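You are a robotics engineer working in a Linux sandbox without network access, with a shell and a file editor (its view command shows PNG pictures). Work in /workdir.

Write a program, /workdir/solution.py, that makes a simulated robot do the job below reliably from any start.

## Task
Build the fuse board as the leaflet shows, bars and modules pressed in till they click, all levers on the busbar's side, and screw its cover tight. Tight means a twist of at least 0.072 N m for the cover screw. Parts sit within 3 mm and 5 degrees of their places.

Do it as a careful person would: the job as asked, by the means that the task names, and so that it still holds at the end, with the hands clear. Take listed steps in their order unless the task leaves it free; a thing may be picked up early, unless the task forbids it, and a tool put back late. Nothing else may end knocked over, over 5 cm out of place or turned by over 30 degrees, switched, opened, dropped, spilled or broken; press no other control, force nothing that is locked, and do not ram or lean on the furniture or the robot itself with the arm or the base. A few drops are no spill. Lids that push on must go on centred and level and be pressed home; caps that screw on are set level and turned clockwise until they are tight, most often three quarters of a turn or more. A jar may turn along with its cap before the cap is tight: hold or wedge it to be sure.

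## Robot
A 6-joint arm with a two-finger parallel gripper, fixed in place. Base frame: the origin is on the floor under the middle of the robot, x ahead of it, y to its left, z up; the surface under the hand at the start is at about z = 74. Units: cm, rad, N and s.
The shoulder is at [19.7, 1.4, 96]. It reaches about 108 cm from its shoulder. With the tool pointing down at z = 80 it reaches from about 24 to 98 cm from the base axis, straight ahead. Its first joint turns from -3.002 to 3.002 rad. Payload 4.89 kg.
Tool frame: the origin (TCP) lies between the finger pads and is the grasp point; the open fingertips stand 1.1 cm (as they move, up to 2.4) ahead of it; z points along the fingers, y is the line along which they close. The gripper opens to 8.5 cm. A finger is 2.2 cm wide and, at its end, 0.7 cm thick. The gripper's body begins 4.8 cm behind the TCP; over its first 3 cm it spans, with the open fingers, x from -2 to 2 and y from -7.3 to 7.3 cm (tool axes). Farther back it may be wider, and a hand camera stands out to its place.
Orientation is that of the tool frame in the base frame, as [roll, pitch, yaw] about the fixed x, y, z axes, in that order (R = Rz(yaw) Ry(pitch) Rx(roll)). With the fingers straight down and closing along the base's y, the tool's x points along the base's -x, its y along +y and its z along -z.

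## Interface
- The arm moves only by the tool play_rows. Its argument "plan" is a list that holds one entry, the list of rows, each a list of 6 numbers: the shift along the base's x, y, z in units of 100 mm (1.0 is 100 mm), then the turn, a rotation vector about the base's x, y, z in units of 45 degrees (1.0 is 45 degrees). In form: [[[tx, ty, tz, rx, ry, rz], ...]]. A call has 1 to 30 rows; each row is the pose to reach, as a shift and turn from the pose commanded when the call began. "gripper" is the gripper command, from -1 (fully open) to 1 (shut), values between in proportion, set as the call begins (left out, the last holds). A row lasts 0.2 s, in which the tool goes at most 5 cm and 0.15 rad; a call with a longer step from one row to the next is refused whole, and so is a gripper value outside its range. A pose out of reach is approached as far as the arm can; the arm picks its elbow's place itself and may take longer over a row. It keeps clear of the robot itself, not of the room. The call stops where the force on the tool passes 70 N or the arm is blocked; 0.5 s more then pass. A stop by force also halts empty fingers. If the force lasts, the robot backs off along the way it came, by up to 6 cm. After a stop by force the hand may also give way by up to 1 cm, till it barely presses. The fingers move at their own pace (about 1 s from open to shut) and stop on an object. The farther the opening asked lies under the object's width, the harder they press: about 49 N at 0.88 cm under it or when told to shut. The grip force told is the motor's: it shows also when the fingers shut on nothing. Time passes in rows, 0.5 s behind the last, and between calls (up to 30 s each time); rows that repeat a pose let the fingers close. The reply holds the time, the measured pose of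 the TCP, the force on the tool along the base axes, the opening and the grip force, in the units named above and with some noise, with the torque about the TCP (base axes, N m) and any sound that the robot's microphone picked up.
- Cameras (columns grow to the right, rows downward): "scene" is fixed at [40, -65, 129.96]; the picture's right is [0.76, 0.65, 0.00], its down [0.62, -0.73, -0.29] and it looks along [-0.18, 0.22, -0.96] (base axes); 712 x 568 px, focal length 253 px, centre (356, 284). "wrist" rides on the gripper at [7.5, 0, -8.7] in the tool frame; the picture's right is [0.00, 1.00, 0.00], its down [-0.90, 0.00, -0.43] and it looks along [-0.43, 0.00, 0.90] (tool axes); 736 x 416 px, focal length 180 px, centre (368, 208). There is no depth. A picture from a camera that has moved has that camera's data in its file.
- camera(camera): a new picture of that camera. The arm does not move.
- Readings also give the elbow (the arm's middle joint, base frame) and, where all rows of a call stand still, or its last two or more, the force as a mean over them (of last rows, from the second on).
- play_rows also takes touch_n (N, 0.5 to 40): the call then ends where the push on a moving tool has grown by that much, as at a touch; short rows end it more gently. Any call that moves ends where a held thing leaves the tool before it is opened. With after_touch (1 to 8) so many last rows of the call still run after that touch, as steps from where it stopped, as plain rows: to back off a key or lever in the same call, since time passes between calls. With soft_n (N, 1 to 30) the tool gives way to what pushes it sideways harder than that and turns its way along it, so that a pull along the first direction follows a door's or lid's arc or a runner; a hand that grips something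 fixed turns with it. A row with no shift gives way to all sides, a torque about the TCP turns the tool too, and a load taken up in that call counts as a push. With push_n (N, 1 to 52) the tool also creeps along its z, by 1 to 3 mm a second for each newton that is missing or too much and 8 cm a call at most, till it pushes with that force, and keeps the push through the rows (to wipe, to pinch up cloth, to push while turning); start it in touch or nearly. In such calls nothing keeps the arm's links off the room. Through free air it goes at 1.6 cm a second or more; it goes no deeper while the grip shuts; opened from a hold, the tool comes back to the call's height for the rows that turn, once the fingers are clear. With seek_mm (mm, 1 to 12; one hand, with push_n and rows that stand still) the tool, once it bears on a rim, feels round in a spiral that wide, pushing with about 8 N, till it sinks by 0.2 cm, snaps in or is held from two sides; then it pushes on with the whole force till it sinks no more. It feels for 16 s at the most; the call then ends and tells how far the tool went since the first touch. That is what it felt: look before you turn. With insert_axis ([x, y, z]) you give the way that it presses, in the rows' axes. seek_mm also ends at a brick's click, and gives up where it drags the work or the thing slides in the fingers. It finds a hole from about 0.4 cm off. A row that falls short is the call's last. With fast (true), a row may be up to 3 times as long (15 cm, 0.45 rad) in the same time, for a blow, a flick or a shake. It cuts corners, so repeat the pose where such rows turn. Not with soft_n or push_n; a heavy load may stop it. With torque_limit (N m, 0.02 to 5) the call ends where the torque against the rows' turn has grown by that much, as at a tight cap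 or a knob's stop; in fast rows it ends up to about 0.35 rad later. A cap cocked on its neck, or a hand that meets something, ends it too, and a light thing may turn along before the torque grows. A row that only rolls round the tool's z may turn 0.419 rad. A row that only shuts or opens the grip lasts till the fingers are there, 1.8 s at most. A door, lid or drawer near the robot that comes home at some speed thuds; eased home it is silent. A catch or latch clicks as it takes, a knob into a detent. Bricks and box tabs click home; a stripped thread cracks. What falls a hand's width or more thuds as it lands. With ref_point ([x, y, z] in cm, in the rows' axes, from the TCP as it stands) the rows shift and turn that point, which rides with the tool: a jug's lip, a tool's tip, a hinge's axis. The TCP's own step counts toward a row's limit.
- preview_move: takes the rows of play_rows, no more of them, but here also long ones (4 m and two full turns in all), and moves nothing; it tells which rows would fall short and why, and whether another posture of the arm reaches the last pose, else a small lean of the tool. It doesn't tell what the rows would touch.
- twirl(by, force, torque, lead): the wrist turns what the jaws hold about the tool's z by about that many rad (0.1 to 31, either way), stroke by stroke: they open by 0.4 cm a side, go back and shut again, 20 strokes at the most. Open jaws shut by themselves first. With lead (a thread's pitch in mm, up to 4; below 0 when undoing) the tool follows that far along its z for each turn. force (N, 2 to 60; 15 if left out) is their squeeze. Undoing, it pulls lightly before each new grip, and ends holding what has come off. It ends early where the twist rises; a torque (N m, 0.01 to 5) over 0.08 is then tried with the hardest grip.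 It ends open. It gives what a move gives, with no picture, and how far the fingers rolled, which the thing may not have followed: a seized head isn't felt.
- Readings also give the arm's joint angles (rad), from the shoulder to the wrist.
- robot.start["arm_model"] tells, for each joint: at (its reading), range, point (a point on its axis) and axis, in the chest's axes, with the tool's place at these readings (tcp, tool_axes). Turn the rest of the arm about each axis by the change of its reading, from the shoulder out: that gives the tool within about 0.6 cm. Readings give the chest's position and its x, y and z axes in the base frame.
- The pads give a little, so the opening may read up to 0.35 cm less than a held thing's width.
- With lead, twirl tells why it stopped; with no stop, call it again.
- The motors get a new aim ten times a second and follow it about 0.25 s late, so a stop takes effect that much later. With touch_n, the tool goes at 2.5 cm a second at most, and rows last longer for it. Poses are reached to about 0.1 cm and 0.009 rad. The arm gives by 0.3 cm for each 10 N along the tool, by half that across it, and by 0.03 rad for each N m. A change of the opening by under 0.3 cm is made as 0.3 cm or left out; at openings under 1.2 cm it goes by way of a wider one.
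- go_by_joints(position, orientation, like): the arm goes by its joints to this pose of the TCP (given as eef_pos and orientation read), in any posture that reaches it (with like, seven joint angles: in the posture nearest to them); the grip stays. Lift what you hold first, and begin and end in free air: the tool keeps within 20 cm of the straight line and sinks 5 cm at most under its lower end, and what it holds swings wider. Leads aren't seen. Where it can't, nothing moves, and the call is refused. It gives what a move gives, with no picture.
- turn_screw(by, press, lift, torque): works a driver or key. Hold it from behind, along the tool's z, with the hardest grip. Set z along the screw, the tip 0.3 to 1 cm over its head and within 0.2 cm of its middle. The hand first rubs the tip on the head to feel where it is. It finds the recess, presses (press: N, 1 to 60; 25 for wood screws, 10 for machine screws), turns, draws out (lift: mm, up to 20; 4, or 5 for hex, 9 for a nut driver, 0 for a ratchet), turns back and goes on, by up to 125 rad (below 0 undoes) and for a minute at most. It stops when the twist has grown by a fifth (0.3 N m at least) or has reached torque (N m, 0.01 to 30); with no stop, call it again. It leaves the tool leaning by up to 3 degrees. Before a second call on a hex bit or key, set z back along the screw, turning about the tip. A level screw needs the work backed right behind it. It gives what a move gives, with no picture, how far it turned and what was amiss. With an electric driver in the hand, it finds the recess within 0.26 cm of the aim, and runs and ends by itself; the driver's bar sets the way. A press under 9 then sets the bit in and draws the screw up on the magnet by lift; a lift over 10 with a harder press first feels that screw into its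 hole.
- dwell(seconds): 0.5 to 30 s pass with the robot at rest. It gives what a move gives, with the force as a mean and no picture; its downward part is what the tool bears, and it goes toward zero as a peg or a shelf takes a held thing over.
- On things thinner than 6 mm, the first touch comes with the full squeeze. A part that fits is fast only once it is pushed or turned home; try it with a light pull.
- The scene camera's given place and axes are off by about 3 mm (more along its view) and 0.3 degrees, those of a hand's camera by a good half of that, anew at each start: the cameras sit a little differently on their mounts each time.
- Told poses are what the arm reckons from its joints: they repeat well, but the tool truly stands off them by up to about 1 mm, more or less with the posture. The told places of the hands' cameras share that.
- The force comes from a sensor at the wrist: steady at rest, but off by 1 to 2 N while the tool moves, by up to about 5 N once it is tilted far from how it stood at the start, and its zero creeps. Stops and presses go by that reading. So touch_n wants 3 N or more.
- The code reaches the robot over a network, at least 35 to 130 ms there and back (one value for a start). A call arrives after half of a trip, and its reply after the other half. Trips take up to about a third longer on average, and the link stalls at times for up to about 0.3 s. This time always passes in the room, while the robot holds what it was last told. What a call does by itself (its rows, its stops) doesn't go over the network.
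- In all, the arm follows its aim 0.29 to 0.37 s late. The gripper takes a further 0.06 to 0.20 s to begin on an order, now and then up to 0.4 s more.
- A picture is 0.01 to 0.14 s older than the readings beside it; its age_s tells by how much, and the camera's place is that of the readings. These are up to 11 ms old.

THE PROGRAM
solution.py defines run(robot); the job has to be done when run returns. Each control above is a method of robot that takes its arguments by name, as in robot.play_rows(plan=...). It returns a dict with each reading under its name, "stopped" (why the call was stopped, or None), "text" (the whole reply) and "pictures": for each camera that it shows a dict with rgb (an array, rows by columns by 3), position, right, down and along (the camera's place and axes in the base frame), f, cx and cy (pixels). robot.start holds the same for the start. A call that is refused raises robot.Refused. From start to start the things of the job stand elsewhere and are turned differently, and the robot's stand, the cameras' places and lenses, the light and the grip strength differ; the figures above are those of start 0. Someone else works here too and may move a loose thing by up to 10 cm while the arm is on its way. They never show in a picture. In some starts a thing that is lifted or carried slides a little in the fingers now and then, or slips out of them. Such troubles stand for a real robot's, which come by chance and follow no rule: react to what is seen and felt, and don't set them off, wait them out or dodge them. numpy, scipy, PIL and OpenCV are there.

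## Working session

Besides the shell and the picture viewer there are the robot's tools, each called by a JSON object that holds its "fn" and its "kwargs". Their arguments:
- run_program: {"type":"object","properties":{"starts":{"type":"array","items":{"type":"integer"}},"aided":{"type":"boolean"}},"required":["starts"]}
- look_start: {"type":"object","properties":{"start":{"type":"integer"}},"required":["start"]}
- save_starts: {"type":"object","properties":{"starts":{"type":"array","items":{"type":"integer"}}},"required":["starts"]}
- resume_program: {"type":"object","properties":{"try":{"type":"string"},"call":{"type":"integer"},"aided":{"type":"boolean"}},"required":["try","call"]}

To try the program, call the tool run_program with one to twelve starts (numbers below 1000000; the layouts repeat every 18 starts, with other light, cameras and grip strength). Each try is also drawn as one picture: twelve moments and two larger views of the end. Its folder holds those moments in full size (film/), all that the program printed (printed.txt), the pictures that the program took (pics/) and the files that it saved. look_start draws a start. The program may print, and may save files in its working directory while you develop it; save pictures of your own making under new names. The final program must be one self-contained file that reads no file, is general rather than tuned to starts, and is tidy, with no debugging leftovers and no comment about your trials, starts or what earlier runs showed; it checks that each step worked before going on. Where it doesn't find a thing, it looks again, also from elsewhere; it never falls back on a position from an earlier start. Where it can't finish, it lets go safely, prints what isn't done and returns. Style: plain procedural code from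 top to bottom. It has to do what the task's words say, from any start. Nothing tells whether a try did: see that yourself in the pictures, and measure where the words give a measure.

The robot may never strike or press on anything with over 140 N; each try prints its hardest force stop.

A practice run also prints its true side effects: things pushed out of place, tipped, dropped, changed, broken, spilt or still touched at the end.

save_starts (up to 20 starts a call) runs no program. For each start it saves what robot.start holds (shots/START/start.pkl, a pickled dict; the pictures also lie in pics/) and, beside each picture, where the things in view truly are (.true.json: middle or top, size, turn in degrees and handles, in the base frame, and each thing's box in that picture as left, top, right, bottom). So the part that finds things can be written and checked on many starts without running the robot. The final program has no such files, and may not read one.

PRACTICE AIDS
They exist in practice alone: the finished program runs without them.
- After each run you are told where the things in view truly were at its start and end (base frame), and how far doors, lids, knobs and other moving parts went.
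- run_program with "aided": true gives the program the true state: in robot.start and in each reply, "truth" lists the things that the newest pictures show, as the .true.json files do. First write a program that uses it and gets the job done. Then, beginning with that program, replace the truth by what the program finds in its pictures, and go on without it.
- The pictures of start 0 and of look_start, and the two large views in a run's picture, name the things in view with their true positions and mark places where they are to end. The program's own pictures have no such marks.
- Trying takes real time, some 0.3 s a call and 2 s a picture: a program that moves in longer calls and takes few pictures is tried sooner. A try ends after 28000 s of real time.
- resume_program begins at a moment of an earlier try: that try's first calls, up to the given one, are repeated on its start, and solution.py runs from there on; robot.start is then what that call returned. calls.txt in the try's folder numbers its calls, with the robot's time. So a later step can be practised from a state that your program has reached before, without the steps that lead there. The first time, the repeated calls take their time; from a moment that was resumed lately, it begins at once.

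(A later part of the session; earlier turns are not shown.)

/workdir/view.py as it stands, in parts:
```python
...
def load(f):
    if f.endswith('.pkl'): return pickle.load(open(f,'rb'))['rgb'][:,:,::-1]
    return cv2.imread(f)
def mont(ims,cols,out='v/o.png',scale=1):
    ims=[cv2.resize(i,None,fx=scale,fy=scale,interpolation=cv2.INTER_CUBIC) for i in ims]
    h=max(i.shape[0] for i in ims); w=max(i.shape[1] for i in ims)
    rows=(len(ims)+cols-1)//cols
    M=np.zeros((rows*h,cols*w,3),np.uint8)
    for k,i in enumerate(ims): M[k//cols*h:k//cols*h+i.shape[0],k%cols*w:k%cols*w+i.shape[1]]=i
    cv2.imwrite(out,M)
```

```bash
cd /workdir && cat src/a_head.py src/b_arm.py
```

```text
"""Builds the fuse board. Lengths are in cm; poses are 4 x 4 matrices in the base frame."""
from types import SimpleNamespace

import cv2
import numpy as np
from scipy.spatial.transform import Rotation

UP = np.array([0.0, 0.0, 1.0])
AXES = np.eye(3)

arm = SimpleNamespace()
world = SimpleNamespace()


class Trouble(Exception):
    """A step did not work out."""


# ---------------------------------------------------------------- geometry

def pose(turn=AXES, place=(0, 0, 0)):
    T = np.eye(4)
    T[:3, :3], T[:3, 3] = turn, place
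    return T


def shift(x=0.0, y=0.0, z=0.0):
    return pose(place=(x, y, z))


def spin(axis, degrees):
    c, s = np.cos(np.radians(degrees)), np.sin(np.radians(degrees))
    i, j = (axis + 1) % 3, (axis + 2) % 3
    T = np.eye(4)
    T[i, i], T[i, j], T[j, i], T[j, j] = c, -s, s, c
    return T


def inverse(T):
    return pose(T[:3, :3].T, -T[:3, :3].T @ T[:3, 3])


def apply(T, points):
    return np.asarray(points, float) @ T[:3, :3].T + T[:3, 3]


def unit(v):
    return np.asarray(v, float) / np.linalg.norm(v)


def rotation_vector(R):
    return Rotation.from_matrix(R).as_rotvec()


def rotation_matrix(v):
    return Rotation.from_rotvec(v).as_matrix()


def degrees_between(A, B):
    return np.degrees(np.linalg.norm(rotation_vector(A[:3, :3] @ B[:3, :3].T)))


def heading(v):
    return np.degrees(np.arctan2(v[1], v[0]))


def solids(bounds, T=np.eye(4)):
    """Boxes given by their two corners, as rows of centre, half size and axes, placed at T."""
    bounds = np.asarray(bounds, float).reshape(-1, 2, 3)
    axes = np.tile(T[:3, :3].ravel(), (len(bounds), 1))
    return np.hstack([apply(T, bounds.mean(1)), abs(bounds[:, 1] - bounds[:, 0]) / 2, axes])


def moved(T, boxes):
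    axes = T[:3, :3] @ boxes[:, 6:].reshape(-1, 3, 3)
    return np.hstack([apply(T, boxes[:, :3]), boxes[:, 3:6], axes.reshape(-1, 9)])


def extent(boxes):
    """Half size of each box along the base axes."""
    return (abs(boxes[:, 6:].reshape(-1, 3, 3)) * boxes[:, None, 3:6]).sum(2)


def lowest(boxes):
    return (boxes[:, 2] - extent(boxes)[:, 2]).min()


def gap(A, B, most=3.0):
    """The least distance between two sets of boxes, by separating axes; below 0 where they overlap."""
    if not len(A) or not len(B):
        return most
    apart = abs(A[:, None, :3] - B[None, :, :3]) - extent(A)[:, None] - extent(B)[None]
    i, j = np.nonzero(apart.max(2) < most)
    if not len(i):
        return most
    a, b = A[i, 6:].reshape(-1, 3, 3), B[j, 6:].reshape(-1, 3, 3)
    ea, eb = a.transpose(0, 2, 1), b.transpose(0, 2, 1)
    axes = np.concatenate([ea, eb, np.cross(ea[:, :, None], eb[:, None]).reshape(-1, 9, 3)], 1)
    length = np.linalg.norm(axes, axis=2)
    room = abs(axes @ (A[i, :3] - B[j, :3])[:, :, None]) - abs(axes @ a) @ A[i, 3:6, None] - abs(axes @ b) @ B[j, 3:6, None]
    room = np.where(length > 0.05, room[:, :, 0] / np.maximum(length, 0.05), -np.inf)
    return min(most, room.max(1).min())


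def blocked(points, eye, boxes, skin=0.0):
    """Which points are hidden from the eye by the boxes, each grown by skin."""
    boxes = boxes[boxes[:, 3:6].min(1) + skin > 0.005]
    hidden = np.zeros(len(points), bool)
    for box in boxes:
        R, half = box[6:].reshape(3, 3), box[3:6] + skin
        start, way = (points - box[:3]) @ R, (eye - points) @ R
        way[abs(way) < 1e-9] = 1e-9
        near, far = (-half - start) / way, (half - start) / way
        enter, leave = np.minimum(near, far).max(1), np.maximum(near, far).min(1)
        hidden |= (enter < leave) & (leave > 0) & (enter < 1)
    return hidden


# ---------------------------------------------------------------- the arm and its hand

UPPER_ARM, FOREARM, WRIST_SIDE, WRIST_OUT, TOOL_LENGTH = 42.5, 39.2, 13.4, 10.0, 24.2
JOINT_LOW = np.array([-2.9, -1.6, 0.22, -1.1, 0.22, -2.98])
JOINT_HIGH = np.array([2.9, 1.9, 2.75, 4.7, 2.9, 2.98])
FLIP = np.diag([-1.0, 1.0, -1.0])
FULL_OPENING = 8.52
PAD = 1.1
SPRING = 0.03
CAMERA = np.array([7.5, 0.0, -8.7])


def joints_for(T):
    """The six joint angles that put the tool at T, the elbow up; the arm is straight where T is too far."""
    wrist = T[:3, 3] - TOOL_LENGTH * T[:3, 2] - arm.base
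    out = np.sqrt(max(wrist[0] ** 2 + wrist[1] ** 2 - WRIST_SIDE ** 2, 1.0))
    q1 = np.arctan2(wrist[1], wrist[0]) - np.arctan2(WRIST_SIDE, out)
    M = spin(2, -np.degrees(q1))[:3, :3] @ T[:3, :3] @ FLIP
    pitch, roll, q6 = np.arctan2(M[0, 2], M[2, 2]), -np.arcsin(np.clip(M[1, 2], -1, 1)), -np.arctan2(M[1, 0], M[1, 1])
    out, high = out - WRIST_OUT * np.cos(pitch), wrist[2] + WRIST_OUT * np.sin(pitch)
    q3 = np.arccos(np.clip((out ** 2 + high ** 2 - UPPER_ARM ** 2 - FOREARM ** 2) / (2 * UPPER_ARM * FOREARM), -1, 1))
    q2 = np.arctan2(out, high) - np.arctan2(FOREARM * np.sin(q3), UPPER_ARM + FOREARM * np.cos(q3))
    return np.array([q1, q2, q3, q2 + q3 - pitch, np.pi / 2 - roll, q6])


def links_at(q):
    """Frames of the forearm's end, of the wrist's middle and of the tool at these joint angles."""
    d = np.degrees(q)
    forearm = (pose(place=arm.base) @ spin(2, d[0]) @ spin(1, d[1]) @ shift(z=UPPER_ARM)
               @ spin(1, d[2]) @ shift(z=FOREARM))
    wrist = forearm @ spin(1, -d[3]) @ shift(y=WRIST_SIDE)
    return forearm, wrist, wrist @ shift(x=WRIST_OUT) @ spin(0, 90 - d[4]) @ pose(FLIP) @ spin(2, d[5]) @ shift(z=TOOL_LENGTH)


def reachable(T):
    q = joints_for(T)
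    return bool((q > JOINT_LOW).all() and (q < JOINT_HIGH).all())


def fingertip(opening):
    """How far the fingertips stand ahead of the TCP."""
    return np.sqrt(5.715 ** 2 - ((opening - 1.1) / 2) ** 2) - 3.255


def pads(opening):
    y, z = opening / 2, fingertip(opening)
    return solids([[(-PAD, s * y, z - 3.75), (PAD, s * (y + 0.7), z)] for s in (-1, 1)])


def hand(opening):
    """The gripper's outline in the tool frame."""
    y, z = opening / 2, fingertip(opening)
    bounds = [[(-2, -4.2, -10.3), (2, 4.2, -7)], [(-2, -2.5, -7), (2, 2.5, -4.8)],
              [(-5.7, -1.8, -13.2), (-3, 1.8, -8.4)], [(3, -0.8, -13.6), (7.5, 0.8, -11)]]
    parts = [pads(opening), solids([(-1.75, -1.8, -3.4), (1.75, 1.8, -0.1)], pose(place=CAMERA) @ spin(1, -25.5))]
    parts += [solids([(-3.9, -1.6, -29), (3.9, 1.6, -10.2)], spin(2, a)) for a in (0, 45, 90, 135)]
    for s in (-1, 1):
        bounds += [[(-0.8, s * y, z - 3.9), (0.8, s * (y + 1.25), z - 0.6)]]
        knuckle, elbow = (y + 2.2, z - 5.0), (5.9 + 0.6 * min(opening / 4, 1), -7.0 - 0.31 * opening)
        for start, end, half_x, half in (((1.3, -7.8), (y + 0.75, z - 4.3), 2.0, 0.6), (knuckle, elbow, 1.3, 0.85),
                                         ((y + 0.8, z - 4.7), knuckle, 1.3, 0.7), ((3.1, -8.4), elbow, 1.0, 0.85)):
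            way = np.subtract(end, start) * (s, 1)
            along = shift(0, s * start[0], start[1]) @ spin(0, heading(way))
            parts.append(solids([(-half_x, -half, -half), (half_x, np.linalg.norm(way) + half, half)], along))
    return np.vstack(parts + [solids(bounds)])


def arm_outline(T):
    forearm, wrist, _ = links_at(joints_for(T))
    return np.vstack([solids([(-4, -5.5, -FOREARM), (4, 7, 4)], forearm), solids([(-5.5, -7, -4), (14, 4, 4)], wrist)])


def tool_down(place, camera_heading):
    """The tool pointing straight down, with its camera on the side given in degrees."""
    return pose(place=place) @ spin(2, camera_heading + 180) @ pose(FLIP)


def note(reply):
    arm.reply = reply
    arm.at = pose(Rotation.from_euler("xyz", reply["orientation"]).as_matrix(), reply["eef_pos"])
    arm.opening = reply["gripper_width"]
    arm.force = np.array(reply.get("mean force", reply["contact_force"]))
    arm.heard += " ".join(line for line in reply["text"].splitlines() if line.startswith("heard"))


def play(poses, **options):
    """Moves the tool through the poses, one to a row. Returns whether it got to the last one."""
    for first in range(0, len(poses), 30):
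        part = poses[first:first + 30]
        rows = [np.r_[(T[:3, 3] - arm.aim[:3, 3]) / 10, rotation_vector(T[:3, :3] @ arm.aim[:3, :3].T) / (np.pi / 4)].tolist()
                for T in part]
        note(arm.robot.play_rows(plan=[rows], **options))
        if arm.reply["stopped"] or "out of reach" in arm.reply["text"]:
            arm.aim = arm.at
            return False
        arm.aim = part[-1]
    return True


def line(A, B, step=4.0):
    way, turn = B[:3, 3] - A[:3, 3], rotation_vector(B[:3, :3] @ A[:3, :3].T)
    count = max(1, int(np.ceil(max(np.linalg.norm(way) / step, np.linalg.norm(turn) / 0.12))))
    return [pose(rotation_matrix(turn * k / count) @ A[:3, :3], A[:3, 3] + way * k / count) for k in range(1, count + 1)]


def glide(T, step=4.0):
    return play(line(arm.aim, T, step) + [T])


def settle(T):
    """Brings the tool to T in free air, and takes out what the arm falls short by."""
    for _ in range(3):
        arm.aim = arm.at
        if np.linalg.norm(arm.at[:3, 3] - T[:3, 3]) < 0.025 and degrees_between(arm.at, T) < 0.2:
            break
        glide(T, 1.0)
    arm.aim = arm.at


def feel(T, newtons=5.0, step=0.4):
    """Moves slowly to T. Returns whether the tool touched something on its way."""
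    return not play(line(arm.aim, T, step), touch_n=newtons)


def set_opening(opening, rows=1):
    play([arm.aim] * rows, gripper=float(np.clip(1 - 2 * opening / FULL_OPENING, -1, 1)))


def push(newtons, rows=3, **options):
    """Pushes along the tool's z. The arm's aim then lies deeper than the tool, by the arm's give."""
    play([arm.aim] * rows, push_n=newtons, **options)
    along = arm.aim[:3, 2]
    arm.aim = arm.aim @ shift(z=(arm.at[:3, 3] - arm.aim[:3, 3]) @ along + SPRING * max(-arm.force @ along, 0))


def raised(T, height):
    return shift(z=height) @ T


def route(A, B, load):
    """Poses from A up over everything, across by the joints, and down to B."""
    outline = np.vstack([hand(arm.opening), load])

    def clear(T):
        return raised(T, max(0.0, world.bench + world.headroom - lowest(moved(T, outline))))

    start, end = joints_for(clear(A)), joints_for(clear(B))
    count = int(np.ceil(abs(end - start).max() / 0.1))
    corners = [clear(A)] + [clear(links_at(start + (end - start) * k / count)[2]) for k in range(1, count)] + [clear(B), B]
    poses = []
    for corner in corners:
        poses += line(poses[-1] if poses else A, corner)
    return poses


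def travel(T, load=np.zeros((0, 15))):
    """Takes the tool, and the load given in its frame, to T by way of free air."""
    if not play(route(arm.aim, T, load) + [T]):
        raise Trouble("the arm was stopped on its way: " + str(arm.reply["stopped"] or "out of reach"))
    arm.aim = arm.at
```

```bash
cd /workdir && cat fitdev.py f2m.py meas.py view.py crop.py && cat exp/dbg.py exp/lib1.py exp/e15.py
```

```text
from meas import *
from scipy.optimize import least_squares
def box(x0,x1,y0,y1,z0,z1): return np.array([[min(x0,x1),min(y0,y1),min(z0,z1)],[max(x0,x1),max(y0,y1),max(z0,z1)]],float)
def samples(B0,gap=0.3):
    "returns list (box index, frac xyz, axis)"
    idx=[];fr=[];ax=[]
    for i,(lo,hi) in enumerate(B0):
        d=hi-lo
        for a in range(3):
            if d[a]<0.25: continue
            n=max(1,int(d[a]/gap)); t=(np.arange(n)+0.5)/n
            t=t[(t*d[a]>0.12)&((1-t)*d[a]>0.12)]
            b,c=[k for k in range(3) if k!=a]
            for sb in ((0,1) if d[b]>0.02 else (1,)):
                for sc in ((0,1) if d[c]>0.02 else (1,)):
                    f=np.zeros((len(t),3)); f[:,a]=t; f[:,b]=sb; f[:,c]=sc
                    P=lo+f*d
                    flat=d.min()<=0.02
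                    if not flat:
                        q=[]
                        for eb in (-1,1):
                            for ec in (-1,1):
                                Q=P.copy(); Q[:,b]+=eb*0.03; Q[:,c]+=ec*0.03
                                q.append(((Q[:,None]>B0[:,0])&(Q[:,None]<B0[:,1])).all(2).any(1))
                        k=np.sum(q,0); keep=(k==1)|(k==3)
                        f=f[keep]
                    fr.append(f); idx+= [i]*len(f); ax+=[a]*len(f)
    return np.array(idx),np.vstack(fr),np.array(ax)
def hidden(P,eye,B,eps=0.02):
    B=B[(B[:,1]-B[:,0]).min(1)>2*eps]
    if len(B)==0: return np.zeros(len(P),bool)
    d=eye-P; d=np.where(abs(d)<1e-9,1e-9,d)
    t0=(B[:,0]+eps-P[:,None])/d[:,None]; t1=(B[:,1]-eps-P[:,None])/d[:,None]
    a=np.minimum(t0,t1).max(2); b=np.maximum(t0,t1).min(2)
    return ((a<b)&(b>0)&(a<1)).any(1)
def gripmask(v,uv):
    u=abs(uv[:,0]-368); w=uv[:,1]
    return (w>275)&(u<330)|((w>228)&(u>50)&(u<60+(w-228)*2.6+20))
def cam(v,m):
    C=v['C']@Rot.from_rotvec(m[3:6]).as_matrix()
    return dict(position=v['position']+v['C']@m[:3],C=C,f=v['f']*(1+m[6]),cx=v['cx'],cy=v['cy'])
def search(v,uv,n,rng,thr=6):
    if 'F' not in v: v['F']=cv2.GaussianBlur(v['rgb'].astype(np.float32),(0,0),0.6)
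    s=np.arange(-rng-1,rng+1.01,0.25)
    Q=(uv[:,None]+n[:,None]*s[:,None]-0.5).astype(np.float32); t=np.stack([-n[:,1],n[:,0]],1)[:,None].astype(np.float32)
    pr=sum(cv2.remap(v['F'],Q[...,0]+k*t[...,0],Q[...,1]+k*t[...,1],cv2.INTER_CUBIC) for k in (-1,0,1))/3
    g=np.linalg.norm(pr[:,4:]-pr[:,:-4],axis=2); s=s[2:-2]
    pk=(g[:,1:-1]>=g[:,:-2])&(g[:,1:-1]>g[:,2:])
    sc=np.where(pk,np.sqrt(g[:,1:-1])*np.exp(-0.5*(s[1:-1]/(0.6*rng))**2),0)
    k=sc.argmax(1)+1; r=np.arange(len(k)); a,b,c=g[r,k-1],g[r,k],g[r,k+1]
    off=s[k]+0.25*0.5*(a-c)/np.minimum(a-2*b+c,-1e-6)
    return off,np.where((sc.max(1)>0)&(b>thr),np.minimum(b/30,1),0)
def fit(views,model,par,free,pose,m=np.zeros(7),fitm=(),R0=np.eye(3),ranges=(5,3,2,1.5,1.5),gap=0.3,posefree=(0,1,3),verbose=True,use=None,mask=gripmask):
    par=dict(par); pose=np.array(pose,float); m=m.copy(); posefree=list(posefree); fitm=list(fitm)
    def unpack(x):
        p=dict(par); p.update(zip(free,x)); q=pose.copy(); q[posefree]=x[len(free):len(free)+len(posefree)]; mm=m.copy(); mm[fitm]=x[len(free)+len(posefree):]
        return p,q,mm
    x=np.r_[[par[k] for k in free],pose[posefree],m[fitm]]; x0=x.copy()
    for rng in ranges:
        p,q,mm=unpack(x); B=np.array(model(p)); idx,fr,ax=samples(B,gap); R=Rz(q[3])@R0
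        Pl=B[idx,0]+fr*(B[idx,1]-B[idx,0]); P=Pl@R.T+q[:3]; T=R.T[ax]; obs=[]
        for v in views:
            c=cam(v,mm); uv=proj(c,P); t=proj(c,P+0.05*T)-uv; ln=np.linalg.norm(t,axis=1); t/=ln[:,None]+1e-9
            ok=~hidden(Pl,(c['position']-q[:3])@R,B)&(uv>8).all(1)&(uv<[728,408]).all(1)&((P-c['position'])@c['C'][:,2]>2)&~mask(v,uv)&(ln>0.08)
            if use is not None: ok&=use(idx,Pl,P)
            i=np.flatnonzero(ok); n=np.stack([-t[i,1],t[i,0]],1)
            if len(i)==0: continue
            off,w=search(v,uv[i],n,rng); g=w>0
            obs.append((v,i[g],n[g],(uv[i]+n*off[:,None])[g],w[g])); v['uv']=uv[i]
        def res(x):
            p,q,mm=unpack(x); B=np.array(model(p)); P=(B[idx,0]+fr*(B[idx,1]-B[idx,0]))@(Rz(q[3])@R0).T+q[:3]
            return np.concatenate([((proj(cam(v,mm),P[i])-u)*n).sum(1)*w for v,i,n,u,w in obs]+[(x-x0)*0.3])
        r=least_squares(res,x,loss='cauchy',f_scale=0.15*rng,max_nfev=25,x_scale='jac'); x=r.x
    p,q,mm=unpack(x)
    if verbose: print({k:round(float(p[k]),3) for k in free},'pose',q.round(3),'m',mm.round(3) if fitm else "",'med',np.median(abs(r.fun)).round(3),len(r.fun))
    return p,q,mm
def overlay(v,s=3,crop=None):
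    im=cv2.resize(v['rgb'][:,:,::-1],None,fx=s,fy=s,interpolation=cv2.INTER_CUBIC)
    for u in v['uv']: cv2.circle(im,(int(u[0]*s*16-8),int(u[1]*s*16-8)),14,(255,0,255),-1,cv2.LINE_AA,4)
    lo=np.maximum((v['uv'].min(0)-10)*s,0).astype(int); hi=((v['uv'].max(0)+10)*s).astype(int)
    return im[lo[1]:hi[1],lo[0]:hi[0]]
from fitdev import *
from view import mont
V=lambda k:L(f'runs/005_start4/snap_{k}.pkl')
_,_,m=pickle.load(open('v/case.pkl','rb'))
def module(p):
    globals().update(p)
    return [box(-w,w,-l,l,zf,zs),box(-w,w,-n,n,zs,zn),box(-w,w,-l,-g,0,zf),box(-w,w,g,l,0,zf),box(-lw,lw,l0,l1,zn,zl),box(-sw,sw,s0,s1,zn,zn)]
def bar(p):
    globals().update(p)
    return [box(-l,l,-w,w,0,h),box(-l2,l2,-w2,w2,h,h2)]
def bus(p):
    globals().update(p)
    return [box(-l,l,-w,w,0,h),box(-l2,l2,-w2,w2,h,h2)]+[box((k-3.5)*pt-tw,(k-3.5)*pt+tw,-w3,w3,h2,h3) for k in range(8)]
def entry(p):
    globals().update(p)
    return [box(-l,l,-w,-g,0,h),box(-l,l,g,w,0,h),box(-c,c,-g,g,z0,h)]
def blank(p):
    globals().update(p)
    return [box(-w,w,-l,l,zf,h),box(-w,w,-l,-g,0,zf),box(-w,w,g,l,0,zf)]
def lie(axis,s): return Rot.from_euler(axis,90*s,degrees=True).as_matrix()
ims=[]
def go(name,model,par,free,centre,yaw,R0,hz,extra=(),yaws=(60,140,230)):
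    vs=[V(f'{name}{y}') for y in yaws]+[V(e) for e in extra]
    o=np.array(centre)-Rz(yaw)@R0@[0,0,hz]
    print(name,end=' ')
    p,q,_=fit(vs,model,par,[],[*o,yaw],m,R0=R0,ranges=(8,5,3),verbose=False,gap=0.2)
    p,q,_=fit(vs,model,p,free,q,m,R0=R0,ranges=(4,3,2,1.5),gap=0.2)
    print('   centre',(q[:3]+Rz(q[3])@R0@[0,0,hz]).round(2))
    ims.extend([overlay(vs[0],2.5),overlay(vs[-1-len(extra)],2.5)])
import pickle,cv2,glob,numpy as np
from scipy.spatial.transform import Rotation as Rot
def L(f):
    d=pickle.load(open(f,'rb')); d['C']=np.column_stack([d['right'],d['down'],d['along']]); return d
def proj(v,P):
    q=(P-v['position'])@v['C']; return np.stack([v['cx']+v['f']*q[...,0]/q[...,2],v['cy']+v['f']*q[...,1]/q[...,2]],-1)
def Rz(a): return Rot.from_euler('z',a,degrees=True).as_matrix()
def rect(v,o,R,xr,yr,z,s=30,off=-0.5):
    x=np.arange(xr[0],xr[1],1/s); y=np.arange(yr[1],yr[0],-1/s); X,Y=np.meshgrid(x,y)
    P=np.stack([X,Y,X*0+z],-1)@R.T+o; uv=(proj(v,P)+off).astype(np.float32)
    return cv2.remap(v['rgb'],uv[...,0],uv[...,1],cv2.INTER_CUBIC)
def grid(im,xr,yr,s,step=1):
    im=im.copy()
    for x in np.arange(np.ceil(xr[0]),xr[1],step):
        u=int(round((x-xr[0])*s)); im[::6,u]=(0,255,255); cv2.putText(im,f'{x:g}',(u+2,10),0,0.35,(255,255,0))
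    for y in np.arange(np.ceil(yr[0]),yr[1],step):
        u=int(round((yr[1]-y)*s)); 
        if u<len(im): im[u,::6]=(0,255,255); cv2.putText(im,f'{y:g}',(2,u-2),0,0.35,(255,255,0))
    return im
def sweep(vs,o,R,xr,yr,zs):
    out=[]
    for z in zs:
        g=[cv2.GaussianBlur(rect(v,o,R,xr,yr,z,20).astype(np.float32),(0,0),1) for v in vs]
        g=[np.concatenate([cv2.Sobel(a,-1,1,0).ravel(),cv2.Sobel(a,-1,0,1).ravel()]) for a in g]
        g=np.array([a/np.linalg.norm(a) for a in g]); out.append(np.linalg.norm(g.mean(0)))
    return round(float(zs[int(np.argmax(out))]),2),round(float(max(out)),2)
import sys,pickle,cv2,numpy as np
def load(f):
    if f.endswith('.pkl'): return pickle.load(open(f,'rb'))['rgb'][:,:,::-1]
    return cv2.imread(f)
def mont(ims,cols,out='v/o.png',scale=1):
    ims=[cv2.resize(i,None,fx=scale,fy=scale,interpolation=cv2.INTER_CUBIC) for i in ims]
    h=max(i.shape[0] for i in ims); w=max(i.shape[1] for i in ims)
    rows=(len(ims)+cols-1)//cols
    M=np.zeros((rows*h,cols*w,3),np.uint8)
    for k,i in enumerate(ims): M[k//cols*h:k//cols*h+i.shape[0],k%cols*w:k%cols*w+i.shape[1]]=i
    cv2.imwrite(out,M)
import sys
from view import *
run=sys.argv[1]; import glob; d=glob.glob(f'runs/{run}_*')[0]
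ims=[load(f'{d}/snap_{k}.pkl')[160:280,308:428] for k in sys.argv[2:]]
mont(ims,4,scale=3)

import pickle
def brief(tag=''):
    r=arm.reply
    extra=[l for l in r['text'].split('\n') if not l.startswith(('chest','elbow','joint','t:','eef','orient','contact','torque','gripper_w','grip_f','mean','stops so'))]
    print(tag,r['eef_pos'],'F',r.get('mean force',r['contact_force']),'T',r['torque'],'w',r['gripper_width'],r['grip_force'],[e[:getattr(arm,'cut',60)] for e in extra])
def snap(name,cam='wrist'):
    r=arm.robot.camera(camera=cam)
    d=dict(r['pictures'][cam]); d['eef_pos']=arm.reply['eef_pos']; d['orientation']=arm.reply['orientation']; d['truth']=r.get('truth'); d['opening']=arm.opening
    pickle.dump(d,open(f'snap_{name}.pkl','wb')); return d
def truth(name,cam='scene'):
    r=arm.robot.camera(camera=cam)
    for t in r.get('truth',[]):
        if name in t['name']: print('   TRUTH',t['name'],t['centre'],'case',apply(inverse(CASE4),t['centre']).round(2),t['yaw'],t['tilt'])
CASE4=shift(65.39,-38.32,74)@spin(2,-134.04)
def begin0(robot):
    arm.robot=robot; arm.heard=''; arm.base=np.array([6,0,96.]); note(robot.start); arm.aim=arm.at; world.bench=74.0; world.headroom=12.0
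def grasp0(axis,width,G,back,limits,side):
    "tool pose in the part frame"
    back=unit(back); y=AXES[axis]*side; z=-back; x=np.cross(y,z)
    t=np.array(G,float)-0.9*back
    for n,d in limits:
        n=np.array(n,float); t=t+n*max(0,d+PAD*abs(x@n)-t@n)
    return pose(np.column_stack([x,y,z]),t-z*fingertip(width))
def pick0(T,w,wo):
    set_opening(wo); travel(raised(T,3)); settle(raised(T,3)); print('  touched',feel(T)); set_opening(0,2); brief('grip')
def put0(T,wo):
    travel(raised(T,10)); glide(raised(T,1)); settle(raised(T,1)); feel(raised(T,-.3),4,0.1); brief('put'); print('  dz',arm.at[2,3]-T[2,3]); set_opening(wo); glide(raised(arm.aim,8),2)
def camlow(P,f):
    return min((f(s) for s in (1,-1)),key=lambda g:(P@g)[2,0])
def best(P,g):
    out=[]
    for a in range(0,360,15):
        Q=pose(place=P[:3,3])@spin(2,a)@pose(P[:3,:3]); T=Q@g
        if reachable(T): q=joints_for(T); out.append((abs(q[4]-1.57)+0.3*abs(q[5])+ (T[:3,2]@[0.6,-0.8,0]<0)*2,a,Q))
    return min(out,key=lambda o:o[0])[2]
def seat(P,g,wo,name):
    T=P@g; travel(raised(T,9)); glide(raised(T,1.6)); settle(raised(T,1.6)); snap(name); feel(raised(T,-1.5),4,0.1); brief('touch'); print('  dz',arm.at[2,3]-T[2,3])
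    for n in (10,20,30,40):
        arm.heard=''; push(n); brief(f'push{n}')
        if arm.heard: break
    print('  dz',arm.at[2,3]-T[2,3]); glide(arm.at); set_opening(wo); glide(raised(arm.aim,8)); truth(name)
def vantage(point, distance, lean=0, side=0, roll=0):
    return (pose(place=point) @ spin(2, heading(arm.base - point) + side) @ spin(1, lean) @ spin(2, roll - side)
            @ tool_down((0, 0, 0), 0) @ shift(*(-CAMERA - (0, 0, distance))))
def run(robot):
    begin0(robot); world.headroom=14
    tr=robot.start['truth']; pickle.dump(robot.start,open('start.pkl','wb'))
    P=[np.array([*t['centre'][:2],74]) for t in tr]
    cov=[p for p,t in zip(P,tr) if 'cover' in t['name']][0]; case=[p for p,t in zip(P,tr) if 'case' in t['name']][0]
    P+=[cov+np.array([-14,14,0]),cov+np.array([-27,6,0])]
    todo=list(P); pts=[]
    while todo:
        p=max(todo,key=lambda p:sum(np.linalg.norm(p-q)<13 for q in todo)); pts.append(p); todo=[q for q in todo if np.linalg.norm(p-q)>=13]
    pts.sort(key=lambda p:heading(p-arm.base))
    for k,p in enumerate(pts):
        T=[T for T in (vantage(p,34,l) for l in (0,10,20,30,40)) if reachable(T)][0]
        try: travel(T)
        except Trouble: print(arm.reply['text']); travel(T)
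        snap(f's{k}')
    for k,(l,s,r) in enumerate([(0,0,0),(25,0,90),(25,90,-90),(25,-90,140),(15,0,-140)]):
        T=vantage(case+(0,0,3),25,l,s,r)
        if reachable(T): travel(T); snap(f'c{k}')
```

```bash
cd /workdir && cat exp/e6.py exp/e8.py exp/e10.py exp/e13.py exp/e14.py; head -40 starts.txt
```

```text
def run(robot):
    begin0(robot); world.headroom=13
    c,s=np.cos(np.radians(30)),np.sin(np.radians(30))
    # blank
    P=shift(60.51,-15.10,74.9)@spin(2,-129.94)@spin(1,90)
    up=P[2,:3]; print(up)
    g=camlow(P,lambda k:grasp0(1,4.44,(0,0,5.6),up*c+np.array([0,0,s]),[(up,-.75)],k))
    print(reachable(P@g),joints_for(P@g)); pick0(P@g,4.44,6); glide(raised(arm.aim,5)); snap('blankhand')
    Q=best(shift(57,-19,74),g); print(joints_for(Q@g)); put0(Q@g,6); truth('blank')
    g=grasp0(1,4.44,(0,0,5.0),(0,0,1),[((0,0,1),5.0)],-1)
    if not reachable(Q@g): g=g@spin(2,180)
    pick0(Q@g,4.44,6)
    S=CASE4@shift(-9,0,2.5)
    if not reachable(S@g): S=S@spin(2,180)
    seat(S,g,5.6,'blank')
    # cover
    P=shift(91.94,-19.685,74)@spin(2,-137.65)
    g=grasp0(1,6.62,(0,0,1.3),(0,0,1),[((0,0,1),1.3)],-1)
    S=CASE4@shift(0,0,6.6)
    if not reachable(P@g) or not reachable(S@g): g=g@spin(2,180)
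    pick0(P@g,6.62,8.6); glide(raised(arm.aim,5)); brief('lifted'); snap('coverhand')
    T=S@g; travel(raised(T,9)); snap('cover9'); glide(raised(T,2.6)); settle(raised(T,2.6)); snap('cover2'); feel(raised(T,-1.5),4,0.1); brief('touch'); print('  dz',arm.at[2,3]-T[2,3])
    for n in (10,20):
        arm.heard=''; push(n); brief(f'push{n}')
    glide(arm.at); set_opening(8.6); glide(raised(arm.aim,8)); truth('cover'); snap('coveron')
    for k,(p,h) in enumerate([((65.8,-15.5),140),((63.3,-11),140)]):
        T=tool_down((p[0],p[1],77.5),h)@shift(x=-4); travel(T); snap(f'screw{k}')
def screw_grasp(theta,ahead=0.05):
    "screw frame: origin at the head's middle, z from tip to head; tool pose in the lying frame (u,w,v)"
    c,s=np.cos(np.radians(theta)),np.sin(np.radians(theta))
    z=np.array([s,0,-c]); x=np.array([c,0,s]); y=np.cross(z,x)
    apex=np.array([-ahead,0,0.04])
    return pose(np.column_stack([x,y,z]),apex+PAD*x-z*fingertip(0.8))
def run(robot):
    begin0(robot); world.headroom=13; arm.cut=300
    box=solids([(-15,-11.2,0),(15,11.2,9.6)],CASE4)
    L=shift(65.2,-15.5,74)@spin(2,9)
    T=L@screw_grasp(58)
    print(reachable(T),joints_for(T),gap(moved(T,hand(2)),box),lowest(moved(T,hand(2))),lowest(arm_outline(T)))
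    set_opening(2.0); travel(raised(T,2)); settle(raised(T,1)); snap('pre')
    print(feel(raised(T,-0.3),3,0.05)); brief('touch'); print('dz',arm.at[2,3]-T[2,3])
    T=raised(arm.at,0.05); settle(T); brief('there'); set_opening(0,2); brief('grip'); T=arm.at
    glide(raised(T,3),1); brief('up'); snap('held')
    S=L@shift(0,0,0.42)@spin(1,-90+9.5)
    g=inverse(S)@T
    H=CASE4@shift(-11.7,0,7.7+1.355)
    for a in range(0,360,15):
        T=H@spin(2,a)@g
        print(a,reachable(T),round(heading(T[:3,0])),round(gap(moved(raised(T,-.5),hand(1.6)),solids([(-10,-3.3,0),(10,3.3,9.6)],CASE4)),2))
    arm.g=g
    T=max((H@spin(2,a)@g for a in range(0,360,15) if reachable(H@spin(2,a)@g)),key=lambda T:gap(moved(raised(T,-.5),hand(1.6)),solids([(-10,-3.3,0),(10,3.3,9.6)],CASE4)))
    travel(raised(T,2)); settle(raised(T,2)); snap('above2'); settle(raised(T,0.3)); snap('above'); print(repr(T),repr(g))
def run(robot):
    arm.robot=robot; arm.heard=''; arm.base=np.array([6,0,96.]); world.bench=74.0; world.headroom=13; arm.cut=100
    note(robot.dwell(seconds=0.5)); arm.aim=arm.at
    H=CASE4@shift(-11.7,0,7.7)
    T=tool_down(H[:3,3]+(0,0,2.46+1.6),46); settle(T); set_opening(1.5)
    feel(raised(T,-2),3,0.05); brief('down'); print('dz',arm.at[2,3]-T[2,3]+1.6); T[2,3]=arm.at[2,3]+0.08; settle(T)
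    A,B=T@spin(2,-35),T@spin(2,35)
    glide(A)
    for k in range(45):
        set_opening(0); t0=arm.reply['torque'][2]
        play(line(A,B)+[B]*3); done=False; print(arm.reply['text']) if k==0 else 0
        print(k,t0,arm.reply['torque'][2],arm.force,arm.reply['eef_pos'],arm.opening,arm.reply['stopped'],arm.heard,round(arm.reply['t']))
        if k%10==0: snap(f'g{k//10}')
        if done:
            note(robot.dwell(seconds=1)); brief('held'); print(degrees_between(arm.at,A)); snap('g5'); break
        play([B]+line(B,A),gripper=1-2*1.5/8.52)
def run(robot):
    arm.robot=robot; arm.heard=''; arm.base=np.array([6,0,96.]); world.bench=74.0; world.headroom=13; arm.cut=100
    note(robot.dwell(seconds=0.5)); arm.aim=arm.at
    F=shift(80,-8,74)@spin(2,45)
    D=F@shift(-6.06,-1.15,0.535)@spin(2,-0.8)@spin(1,90-3.1)   # z to the butt, x down
    up=D[2,:3]
    g=min((grasp0(1,3.26,(0,0,15),up,[],k) for k in (1,-1)),key=lambda g:abs(joints_for(D@g)[5]))
    print(reachable(D@g)); pick0(D@g,3.26,5); glide(raised(arm.aim,3)); brief('lift')
    Q=shift(96,-18,74.535)@spin(2,155)@spin(1,90-3.1)
    print(reachable(Q@g),joints_for(Q@g))
    put0(Q@g,5)
    T=tool_down(apply(Q,(0,0,12))+[0,0,8],65)@shift(x=-7.5); travel(T); snap('laid')
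    c,s=np.cos(np.radians(62-3.1)),np.sin(np.radians(62-3.1))
    g=max((grasp0(1,3.26,(0,0,16.7),(-c,0,s),[((-1,0,0),-1.3)],k) for k in (1,-1)),key=lambda g:(Q@g)[2,0])
    print(reachable(Q@g),joints_for(Q@g),lowest(moved(Q@g,hand(3.3))),lowest(arm_outline(Q@g)))
    pick0(Q@g,3.26,5); glide(raised(arm.aim,5)); snap('held')
    H=CASE4@shift(-11.7,0,8.01+1)
    T=min((H@spin(2,a)@g for a in range(0,360,10)),key=lambda T:abs(joints_for(T)[5]))
    travel(raised(T,3),moved(inverse(g),solids([(-1,-1,0),(1,1,20)]))); settle(T); snap('above'); print(repr(T),repr(g))
def hit(v,uv,z):
    d=np.array(v['along'])+np.array(v['right'])*(uv[0]-v['cx'])/v['f']+np.array(v['down'])*(uv[1]-v['cy'])/v['f']; p=np.array(v['position'])
    return p+d*(z-p[2])/d[2]
def run(robot):
    arm.robot=robot; arm.heard=''; arm.base=np.array([6,0,96.]); world.bench=74.0; world.headroom=13; arm.cut=100
    note(robot.dwell(seconds=0.5)); arm.aim=arm.at
    v=snap('a'); tip=hit(v,(370.6,112.7),83.04); head=hit(v,(365.4,106.6),82.0); print(tip,head)
    local=apply(inverse(arm.at),tip)
    settle(shift(*(head-tip)[:2],-0.6)@arm.at); snap('b')
    note(robot.dwell(seconds=2)); F0=arm.force; T0=np.array(arm.reply['torque']); print(F0,T0)
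    def tell(tag):
        p=apply(arm.at,local); F=arm.force-F0; M=np.array(arm.reply['torque'])-T0+np.cross((arm.at[:3,3]-p)/100,F)
        print(tag,p.round(2),F.round(1),M.round(3),arm.reply['torque'][2],arm.reply['stopped'],arm.heard)
    feel(raised(arm.at,-1.5),4,0.05); tell('touch'); snap('c')
    A=raised(arm.at,-0.22); play([A]*3); tell('press'); p=apply(A,local)
    for k in range(1,37):
        play([pose(place=p)@spin(2,-5*k)@pose(place=-p)@A]*4); tell(5*k)
        if k%9==0: snap(f'd{k//9}')
=== start 0 [24.64, -51.23, 99.78] [3.14, 0.0, 3.142] scene [ 40.   -65.   129.96] [-0.1844  0.2178 -0.9584] 253.4 (568, 712, 3) wrist f 179.8 (416, 736, 3) [0.0, 0.01, 95.99]
   fuse board case [63.1, -48.6, 77.7] [30.0, 22.4, 7.4] 126.0 0 
   cable entry [54.0, -28.2, 75.7] [4.6, 1.4, 3.4] -23.0 0 
   cable entry [68.0, -10.4, 75.7] [4.6, 1.4, 3.4] 38.0 0 
   fuse board cover [85.8, -29.3, 75.3] [26.8, 20.8, 2.6] -132.0 0 
   earth bar [20.3, -69.7, 74.6] [8.0, 1.2, 2.5] 73.0 90 
   neutral bar [14.8, -64.8, 74.6] [8.0, 1.2, 2.5] 39.0 90 
   busbar [45.0, -35.2, 75.3] [15.0, 1.2, 2.6] -138.0 0 
   main switch [32.8, -51.8, 75.8] [3.6, 8.2, 7.8] 105.0 90 
   earth leakage switch [32.7, -86.7, 75.8] [3.6, 8.2, 7.8] -102.0 90 
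   orange lever breaker [30.7, -67.8, 77.9] [1.8, 8.2, 7.8] -133.0 0 
   orange lever breaker [43.0, -59.6, 77.9] [1.8, 8.2, 7.8] -122.0 0 
   blue lever breaker [52.2, -62.1, 77.9] [1.8, 8.2, 7.8] -132.0 0 
   blue lever breaker [44.4, -71.5, 77.9] [1.8, 8.2, 7.8] -148.0 0 
   green lever breaker [48.7, -84.2, 77.9] [1.8, 8.2, 7.8] -166.0 0 
   green lever breaker [37.9, -63.2, 77.9] [1.8, 8.2, 7.8] -145.0 0 
   blanking module [65.5, -23.0, 74.9] [1.8, 4.5, 7.0] 29.0 90 
=== start 1 [7.7, -50.39, 104.64] [-3.142, 0.0, 3.14] scene [  5.   -65.   145.96] [ 0.3648  0.3783 -0.8508] 363.7 (568, 712, 3) wrist f 179.8 (416, 736, 3) [-0.02, -0.01, 95.99]
   fuse board case [58.8, -36.4, 77.7] [30.0, 22.4, 7.4] 145.0 0 
   cable entry [35.0, -38.7, 75.7] [4.6, 1.4, 3.4] -136.0 0 
   cable entry [55.2, -12.2, 75.7] [4.6, 1.4, 3.4] -150.0 0 
   fuse board cover [87.3, -13.1, 75.3] [26.8, 20.8, 2.6] -135.0 0 
   earth bar [31.3, -51.2, 74.6] [8.0, 1.2, 2.5] -152.0 90 
   neutral bar [39.8, -80.7, 74.6] [8.0, 1.2, 2.5] -142.0 90 
   busbar [35.7, -26.0, 74.6] [15.0, 1.2, 2.6] -124.0 90 
   main switch [38.8, -45.6, 77.9] [3.6, 8.2, 7.8] -145.0 0 
   earth leakage switch [53.7, -72.1, 75.8] [3.6, 8.2, 7.8] 77.0 90 
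   orange lever breaker [29.3, -62.2, 77.9] [1.8, 8.2, 7.8] -119.0 0 
   orange lever breaker [48.0, -54.1, 77.9] [1.8, 8.2, 7.8] -135.0 0 
   blue lever breaker [40.4, -57.2, 77.9] [1.8, 8.2, 7.8] -134.0 0 
   blue lever breaker [26.7, -68.4, 77.9] [1.8, 8.2, 7.8] -147.0 0 
   green lever breaker [40.2, -63.5, 77.9] [1.8, 8.2, 7.8] -121.0 0 
   green lever breaker [28.6, -41.7, 77.9] [1.8, 8.2, 7.8] -132.0 0 
   blanking module [64.8, -10.6, 74.9] [1.8, 4.5, 7.0] -136.0 90 
=== start 2 [52.36, -7.76, 100.64] [-3.141, 0.0, -3.14] scene [ 22.   -50.   145.95] [ 0.3546  0.132  -0.9256] 321.0 (568, 712, 3) wrist f 179.8 (416, 736, 3) [0.02, -0.02, 96.0]
   fuse board case [63.9, -38.5, 77.7] [30.0, 22.4, 7.4] -133.0 0 
   cable entry [34.4, -46.6, 75.7] [4.6, 1.4, 3.4] 12.0 0 
   cable entry [51.2, -20.2, 75.7] [4.6, 1.4, 3.4] 1.0 0 
   fuse board cover [96.1, -17.0, 75.3] [26.8, 20.8, 2.6] 54.0 0 
   earth bar [17.2, -58.2, 74.6] [8.0, 1.2, 2.5] 129.0 90 
```

View /workdir/start0/pics/000_scene.png

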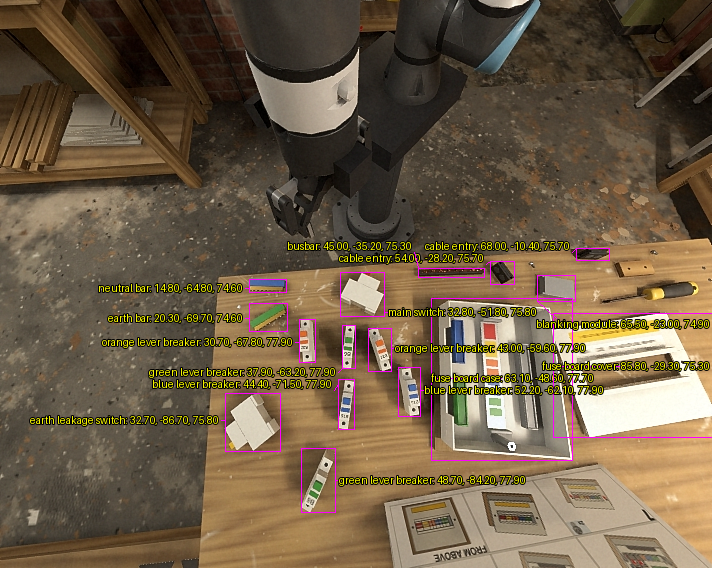

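```bash
cd /workdir && python3 - <<'E'
import pickle,numpy as np,collections
st=collections.defaultdict(list)
for k in range(18):
    s=pickle.load(open(f'shots/{k}/start.pkl','rb'))
    if k==0: print(s.keys(), s['pictures'].keys())
    import glob,json
    tr=json.load(open(glob.glob(f'shots/{k}/pics/*scene*.true.json')[0]))
    if k==0: print(str(tr)[:900])
E
ls runs/021_start18 runs/022_start27; python3 - <<'E'
import pickle,glob,collections,numpy as np
st=collections.defaultdict(collections.Counter); R=collections.defaultdict(list)
for l in open('/workdir/starts.txt'):
    if l.startswith('==='): continue
    name=l.split('[')[0].strip(); c=eval('['+l.split('[')[1].split(']')[0]+']'); tilt=l.split()[-1]
    st[name][(tilt,c[2])]+=1; R[name].append(round(np.hypot(c[0]-6,c[1])))
for n in st: print(n,dict(st[n]),sorted(R[n]))
E
```

```text
dict_keys(['stopped', 'text', 't', 'eef_pos', 'orientation', 'contact_force', 'torque', 'gripper_width', 'grip_force', 'joint angles', 'elbow', 'chest position', 'chest axes', 'pictures', 'arm_model']) dict_keys(['scene', 'wrist'])
{'time_s': 0.0, 'things': [{'name': 'fuse board case', 'centre': [63.1, -48.6, 77.7], 'size': [30.0, 22.4, 7.4], 'yaw': 126.0, 'tilt': 0, 'foot_top_z': [74.0, 81.4], 'box': [431, 298, 572, 460]}, {'name': 'cable entry', 'centre': [54.0, -28.2, 75.7], 'size': [4.6, 1.4, 3.4], 'yaw': -23.0, 'tilt': 0, 'foot_top_z': [74.0, 77.4], 'box': [490, 261, 514, 284]}, {'name': 'cable entry', 'centre': [68.0, -10.4, 75.7], 'size': [4.6, 1.4, 3.4], 'yaw': 38.0, 'tilt': 0, 'foot_top_z': [74.0, 77.4], 'box': [576, 248, 609, 260]}, {'name': 'fuse board cover', 'centre': [85.8, -29.3, 75.3], 'size': [26.8, 20.8, 2.6], 'yaw': -132.0, 'tilt': 0, 'foot_top_z': [74.0, 76.6], 'box': [553, 313, 712, 437]}, {'name': 'earth bar',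 'centre': [20.3, -69.7, 74.6], 'size': [8.0, 1.2, 2.5], 'yaw': 73.0, 'tilt': 90, 'foot_top_z': [74.0, 75.2], 'box': [249, 303, 287, 331]}, {'name': 'neutral bar', 'centre': [14.8, -64.8,
runs/021_start18:
calls.txt
film
film.png
pics
printed.txt
snap_c0.pkl
snap_c1.pkl
snap_c2.pkl
snap_c3.pkl
snap_c4.pkl
snap_s0.pkl
snap_s1.pkl
snap_s2.pkl
snap_s3.pkl
snap_s4.pkl
snap_s5.pkl
snap_s6.pkl
snap_s7.pkl
solution.py
start.pkl

runs/022_start27:
calls.txt
film
film.png
pics
printed.txt
snap_c0.pkl
snap_c1.pkl
snap_c2.pkl
snap_c3.pkl
snap_c4.pkl
snap_s0.pkl
snap_s1.pkl
snap_s2.pkl
snap_s3.pkl
snap_s4.pkl
snap_s5.pkl
snap_s6.pkl
snap_s7.pkl
snap_s8.pkl
snap_s9.pkl
solution.py
start.pkl
fuse board case {('0', 77.7): 18} [62, 62, 63, 64, 64, 67, 67, 68, 68, 69, 70, 71, 72, 73, 75, 75, 77, 78]
cable entry {('0', 75.7): 36} [42, 42, 42, 44, 44, 47, 48, 49, 50, 51, 52, 52, 53, 53, 54, 55, 55, 56, 56, 56, 56, 57, 58, 60, 60, 60, 61, 62, 62, 63, 64, 64, 67, 69, 73, 88]
fuse board cover {('0', 75.3): 18} [76, 78, 80, 82, 82, 83, 83, 84, 85, 87, 87, 88, 88, 89, 91, 92, 96, 103]
earth bar {('90', 74.6): 18} [49, 52, 53, 55, 57, 57, 59, 59, 59, 64, 64, 64, 64, 66, 67, 70, 71, 87]
neutral bar {('90', 74.6): 18} [50, 53, 53, 55, 60, 63, 65, 68, 70, 73, 75, 81, 87, 87, 91, 92, 99, 100]
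busbar {('0', 75.3): 3, ('90', 74.6): 15} [35, 39, 42, 46, 47, 48, 50, 52, 52, 53, 53, 53, 54, 55, 56, 60, 61, 65]
main switch {('90', 75.8): 13, ('0', 77.9): 5} [48, 52, 55, 56, 58, 58, 59, 66, 67, 69, 69, 71, 72, 76, 78, 80, 81, 82]
earth leakage switch {('90', 75.8): 18} [57, 58, 60, 72, 73, 79, 83, 83, 85, 85, 86, 87, 90, 90, 90, 91, 92, 95]
orange lever breaker {('0', 77.9): 36} [39, 51, 60, 60, 61, 61, 63, 66, 66, 66, 67, 68, 68, 69, 70, 70, 70, 70, 70, 71, 71, 72, 72, 72, 74, 75, 77, 77, 78, 79, 79, 82, 82, 83, 87, 95]
blue lever breaker {('0', 77.9): 36} [42, 59, 60, 60, 63, 63, 64, 65, 65, 66, 67, 68, 69, 71, 71, 74, 74, 75, 77, 78, 80, 80, 81, 82, 82, 83, 83, 83, 85, 85, 85, 86, 86, 92, 93, 99]
green lever breaker {('0', 77.9): 36} [47, 50, 54, 55, 59, 63, 66, 66, 67, 67, 68, 69, 70, 71, 72, 72, 72, 73, 73, 75, 75, 76, 76, 78, 78, 79, 80, 82, 83, 87, 89, 94, 94, 95, 95, 102]
blanking module {('90', 74.9): 17, ('0', 77.5): 1} [50, 51, 51, 52, 53, 53, 54, 55, 56, 57, 59, 59, 60, 60, 64, 70, 82, 95]
```

```bash
cd /workdir && python3 - <<'E'
from view import *
ims=[load(f) for f in ['runs/021_start18/snap_s2.pkl','runs/021_start19/snap_s2.pkl','runs/022_start27/snap_s3.pkl','runs/022_start30/snap_s6.pkl']]
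mont(ims,2)
E
```

```text
(no output)
```

View /workdir/v/o.png

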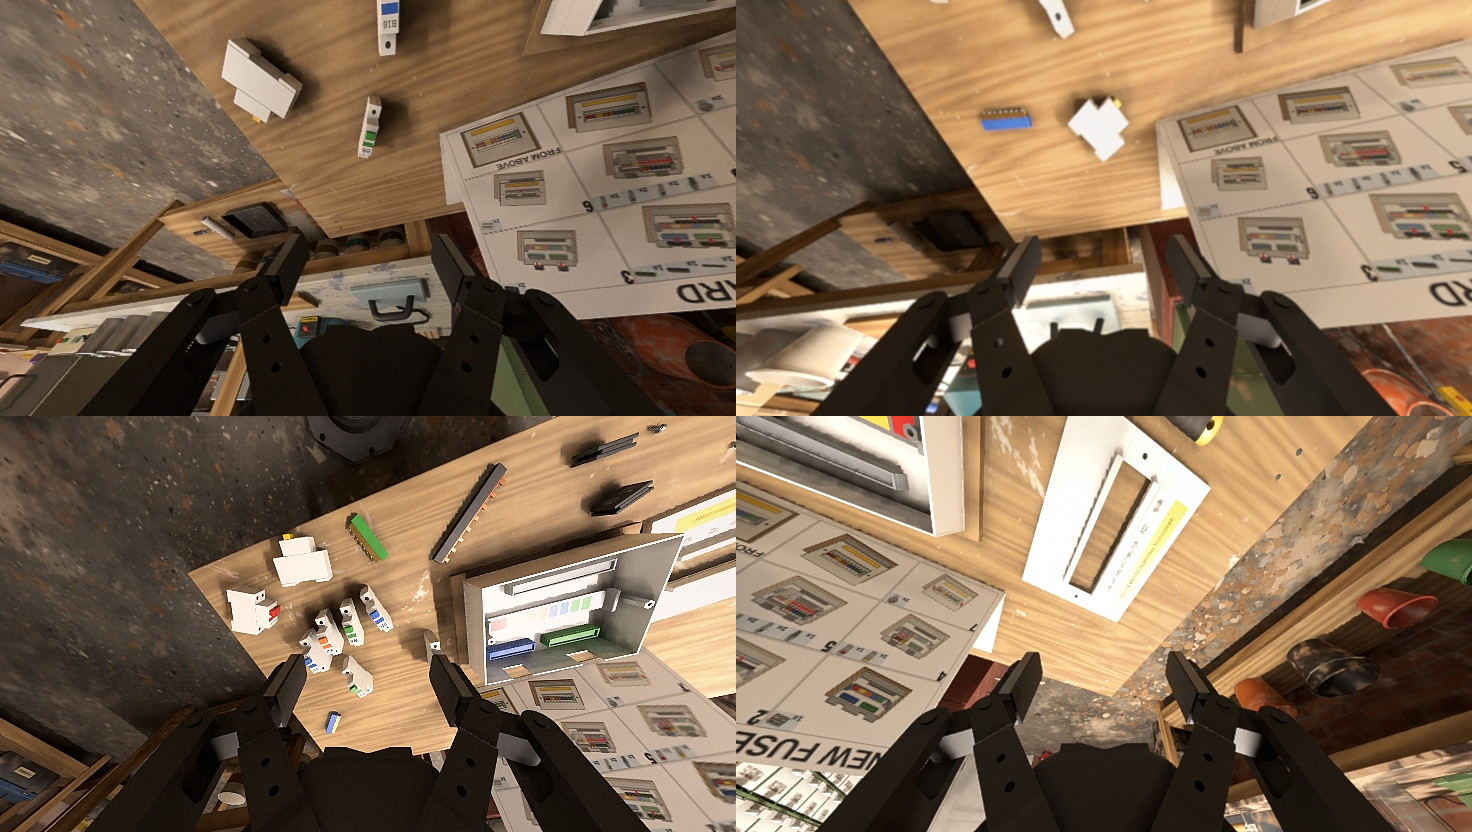

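```bash
cd /workdir && python3 - <<'E'
from view import *
import pickle
ims=[pickle.load(open(f'shots/{k}/start.pkl','rb'))['pictures']['scene']['rgb'][:,:,::-1] for k in (1,2,3,5,9,13)]
mont(ims,3,scale=0.75)
E
```

```text
(no output)
```

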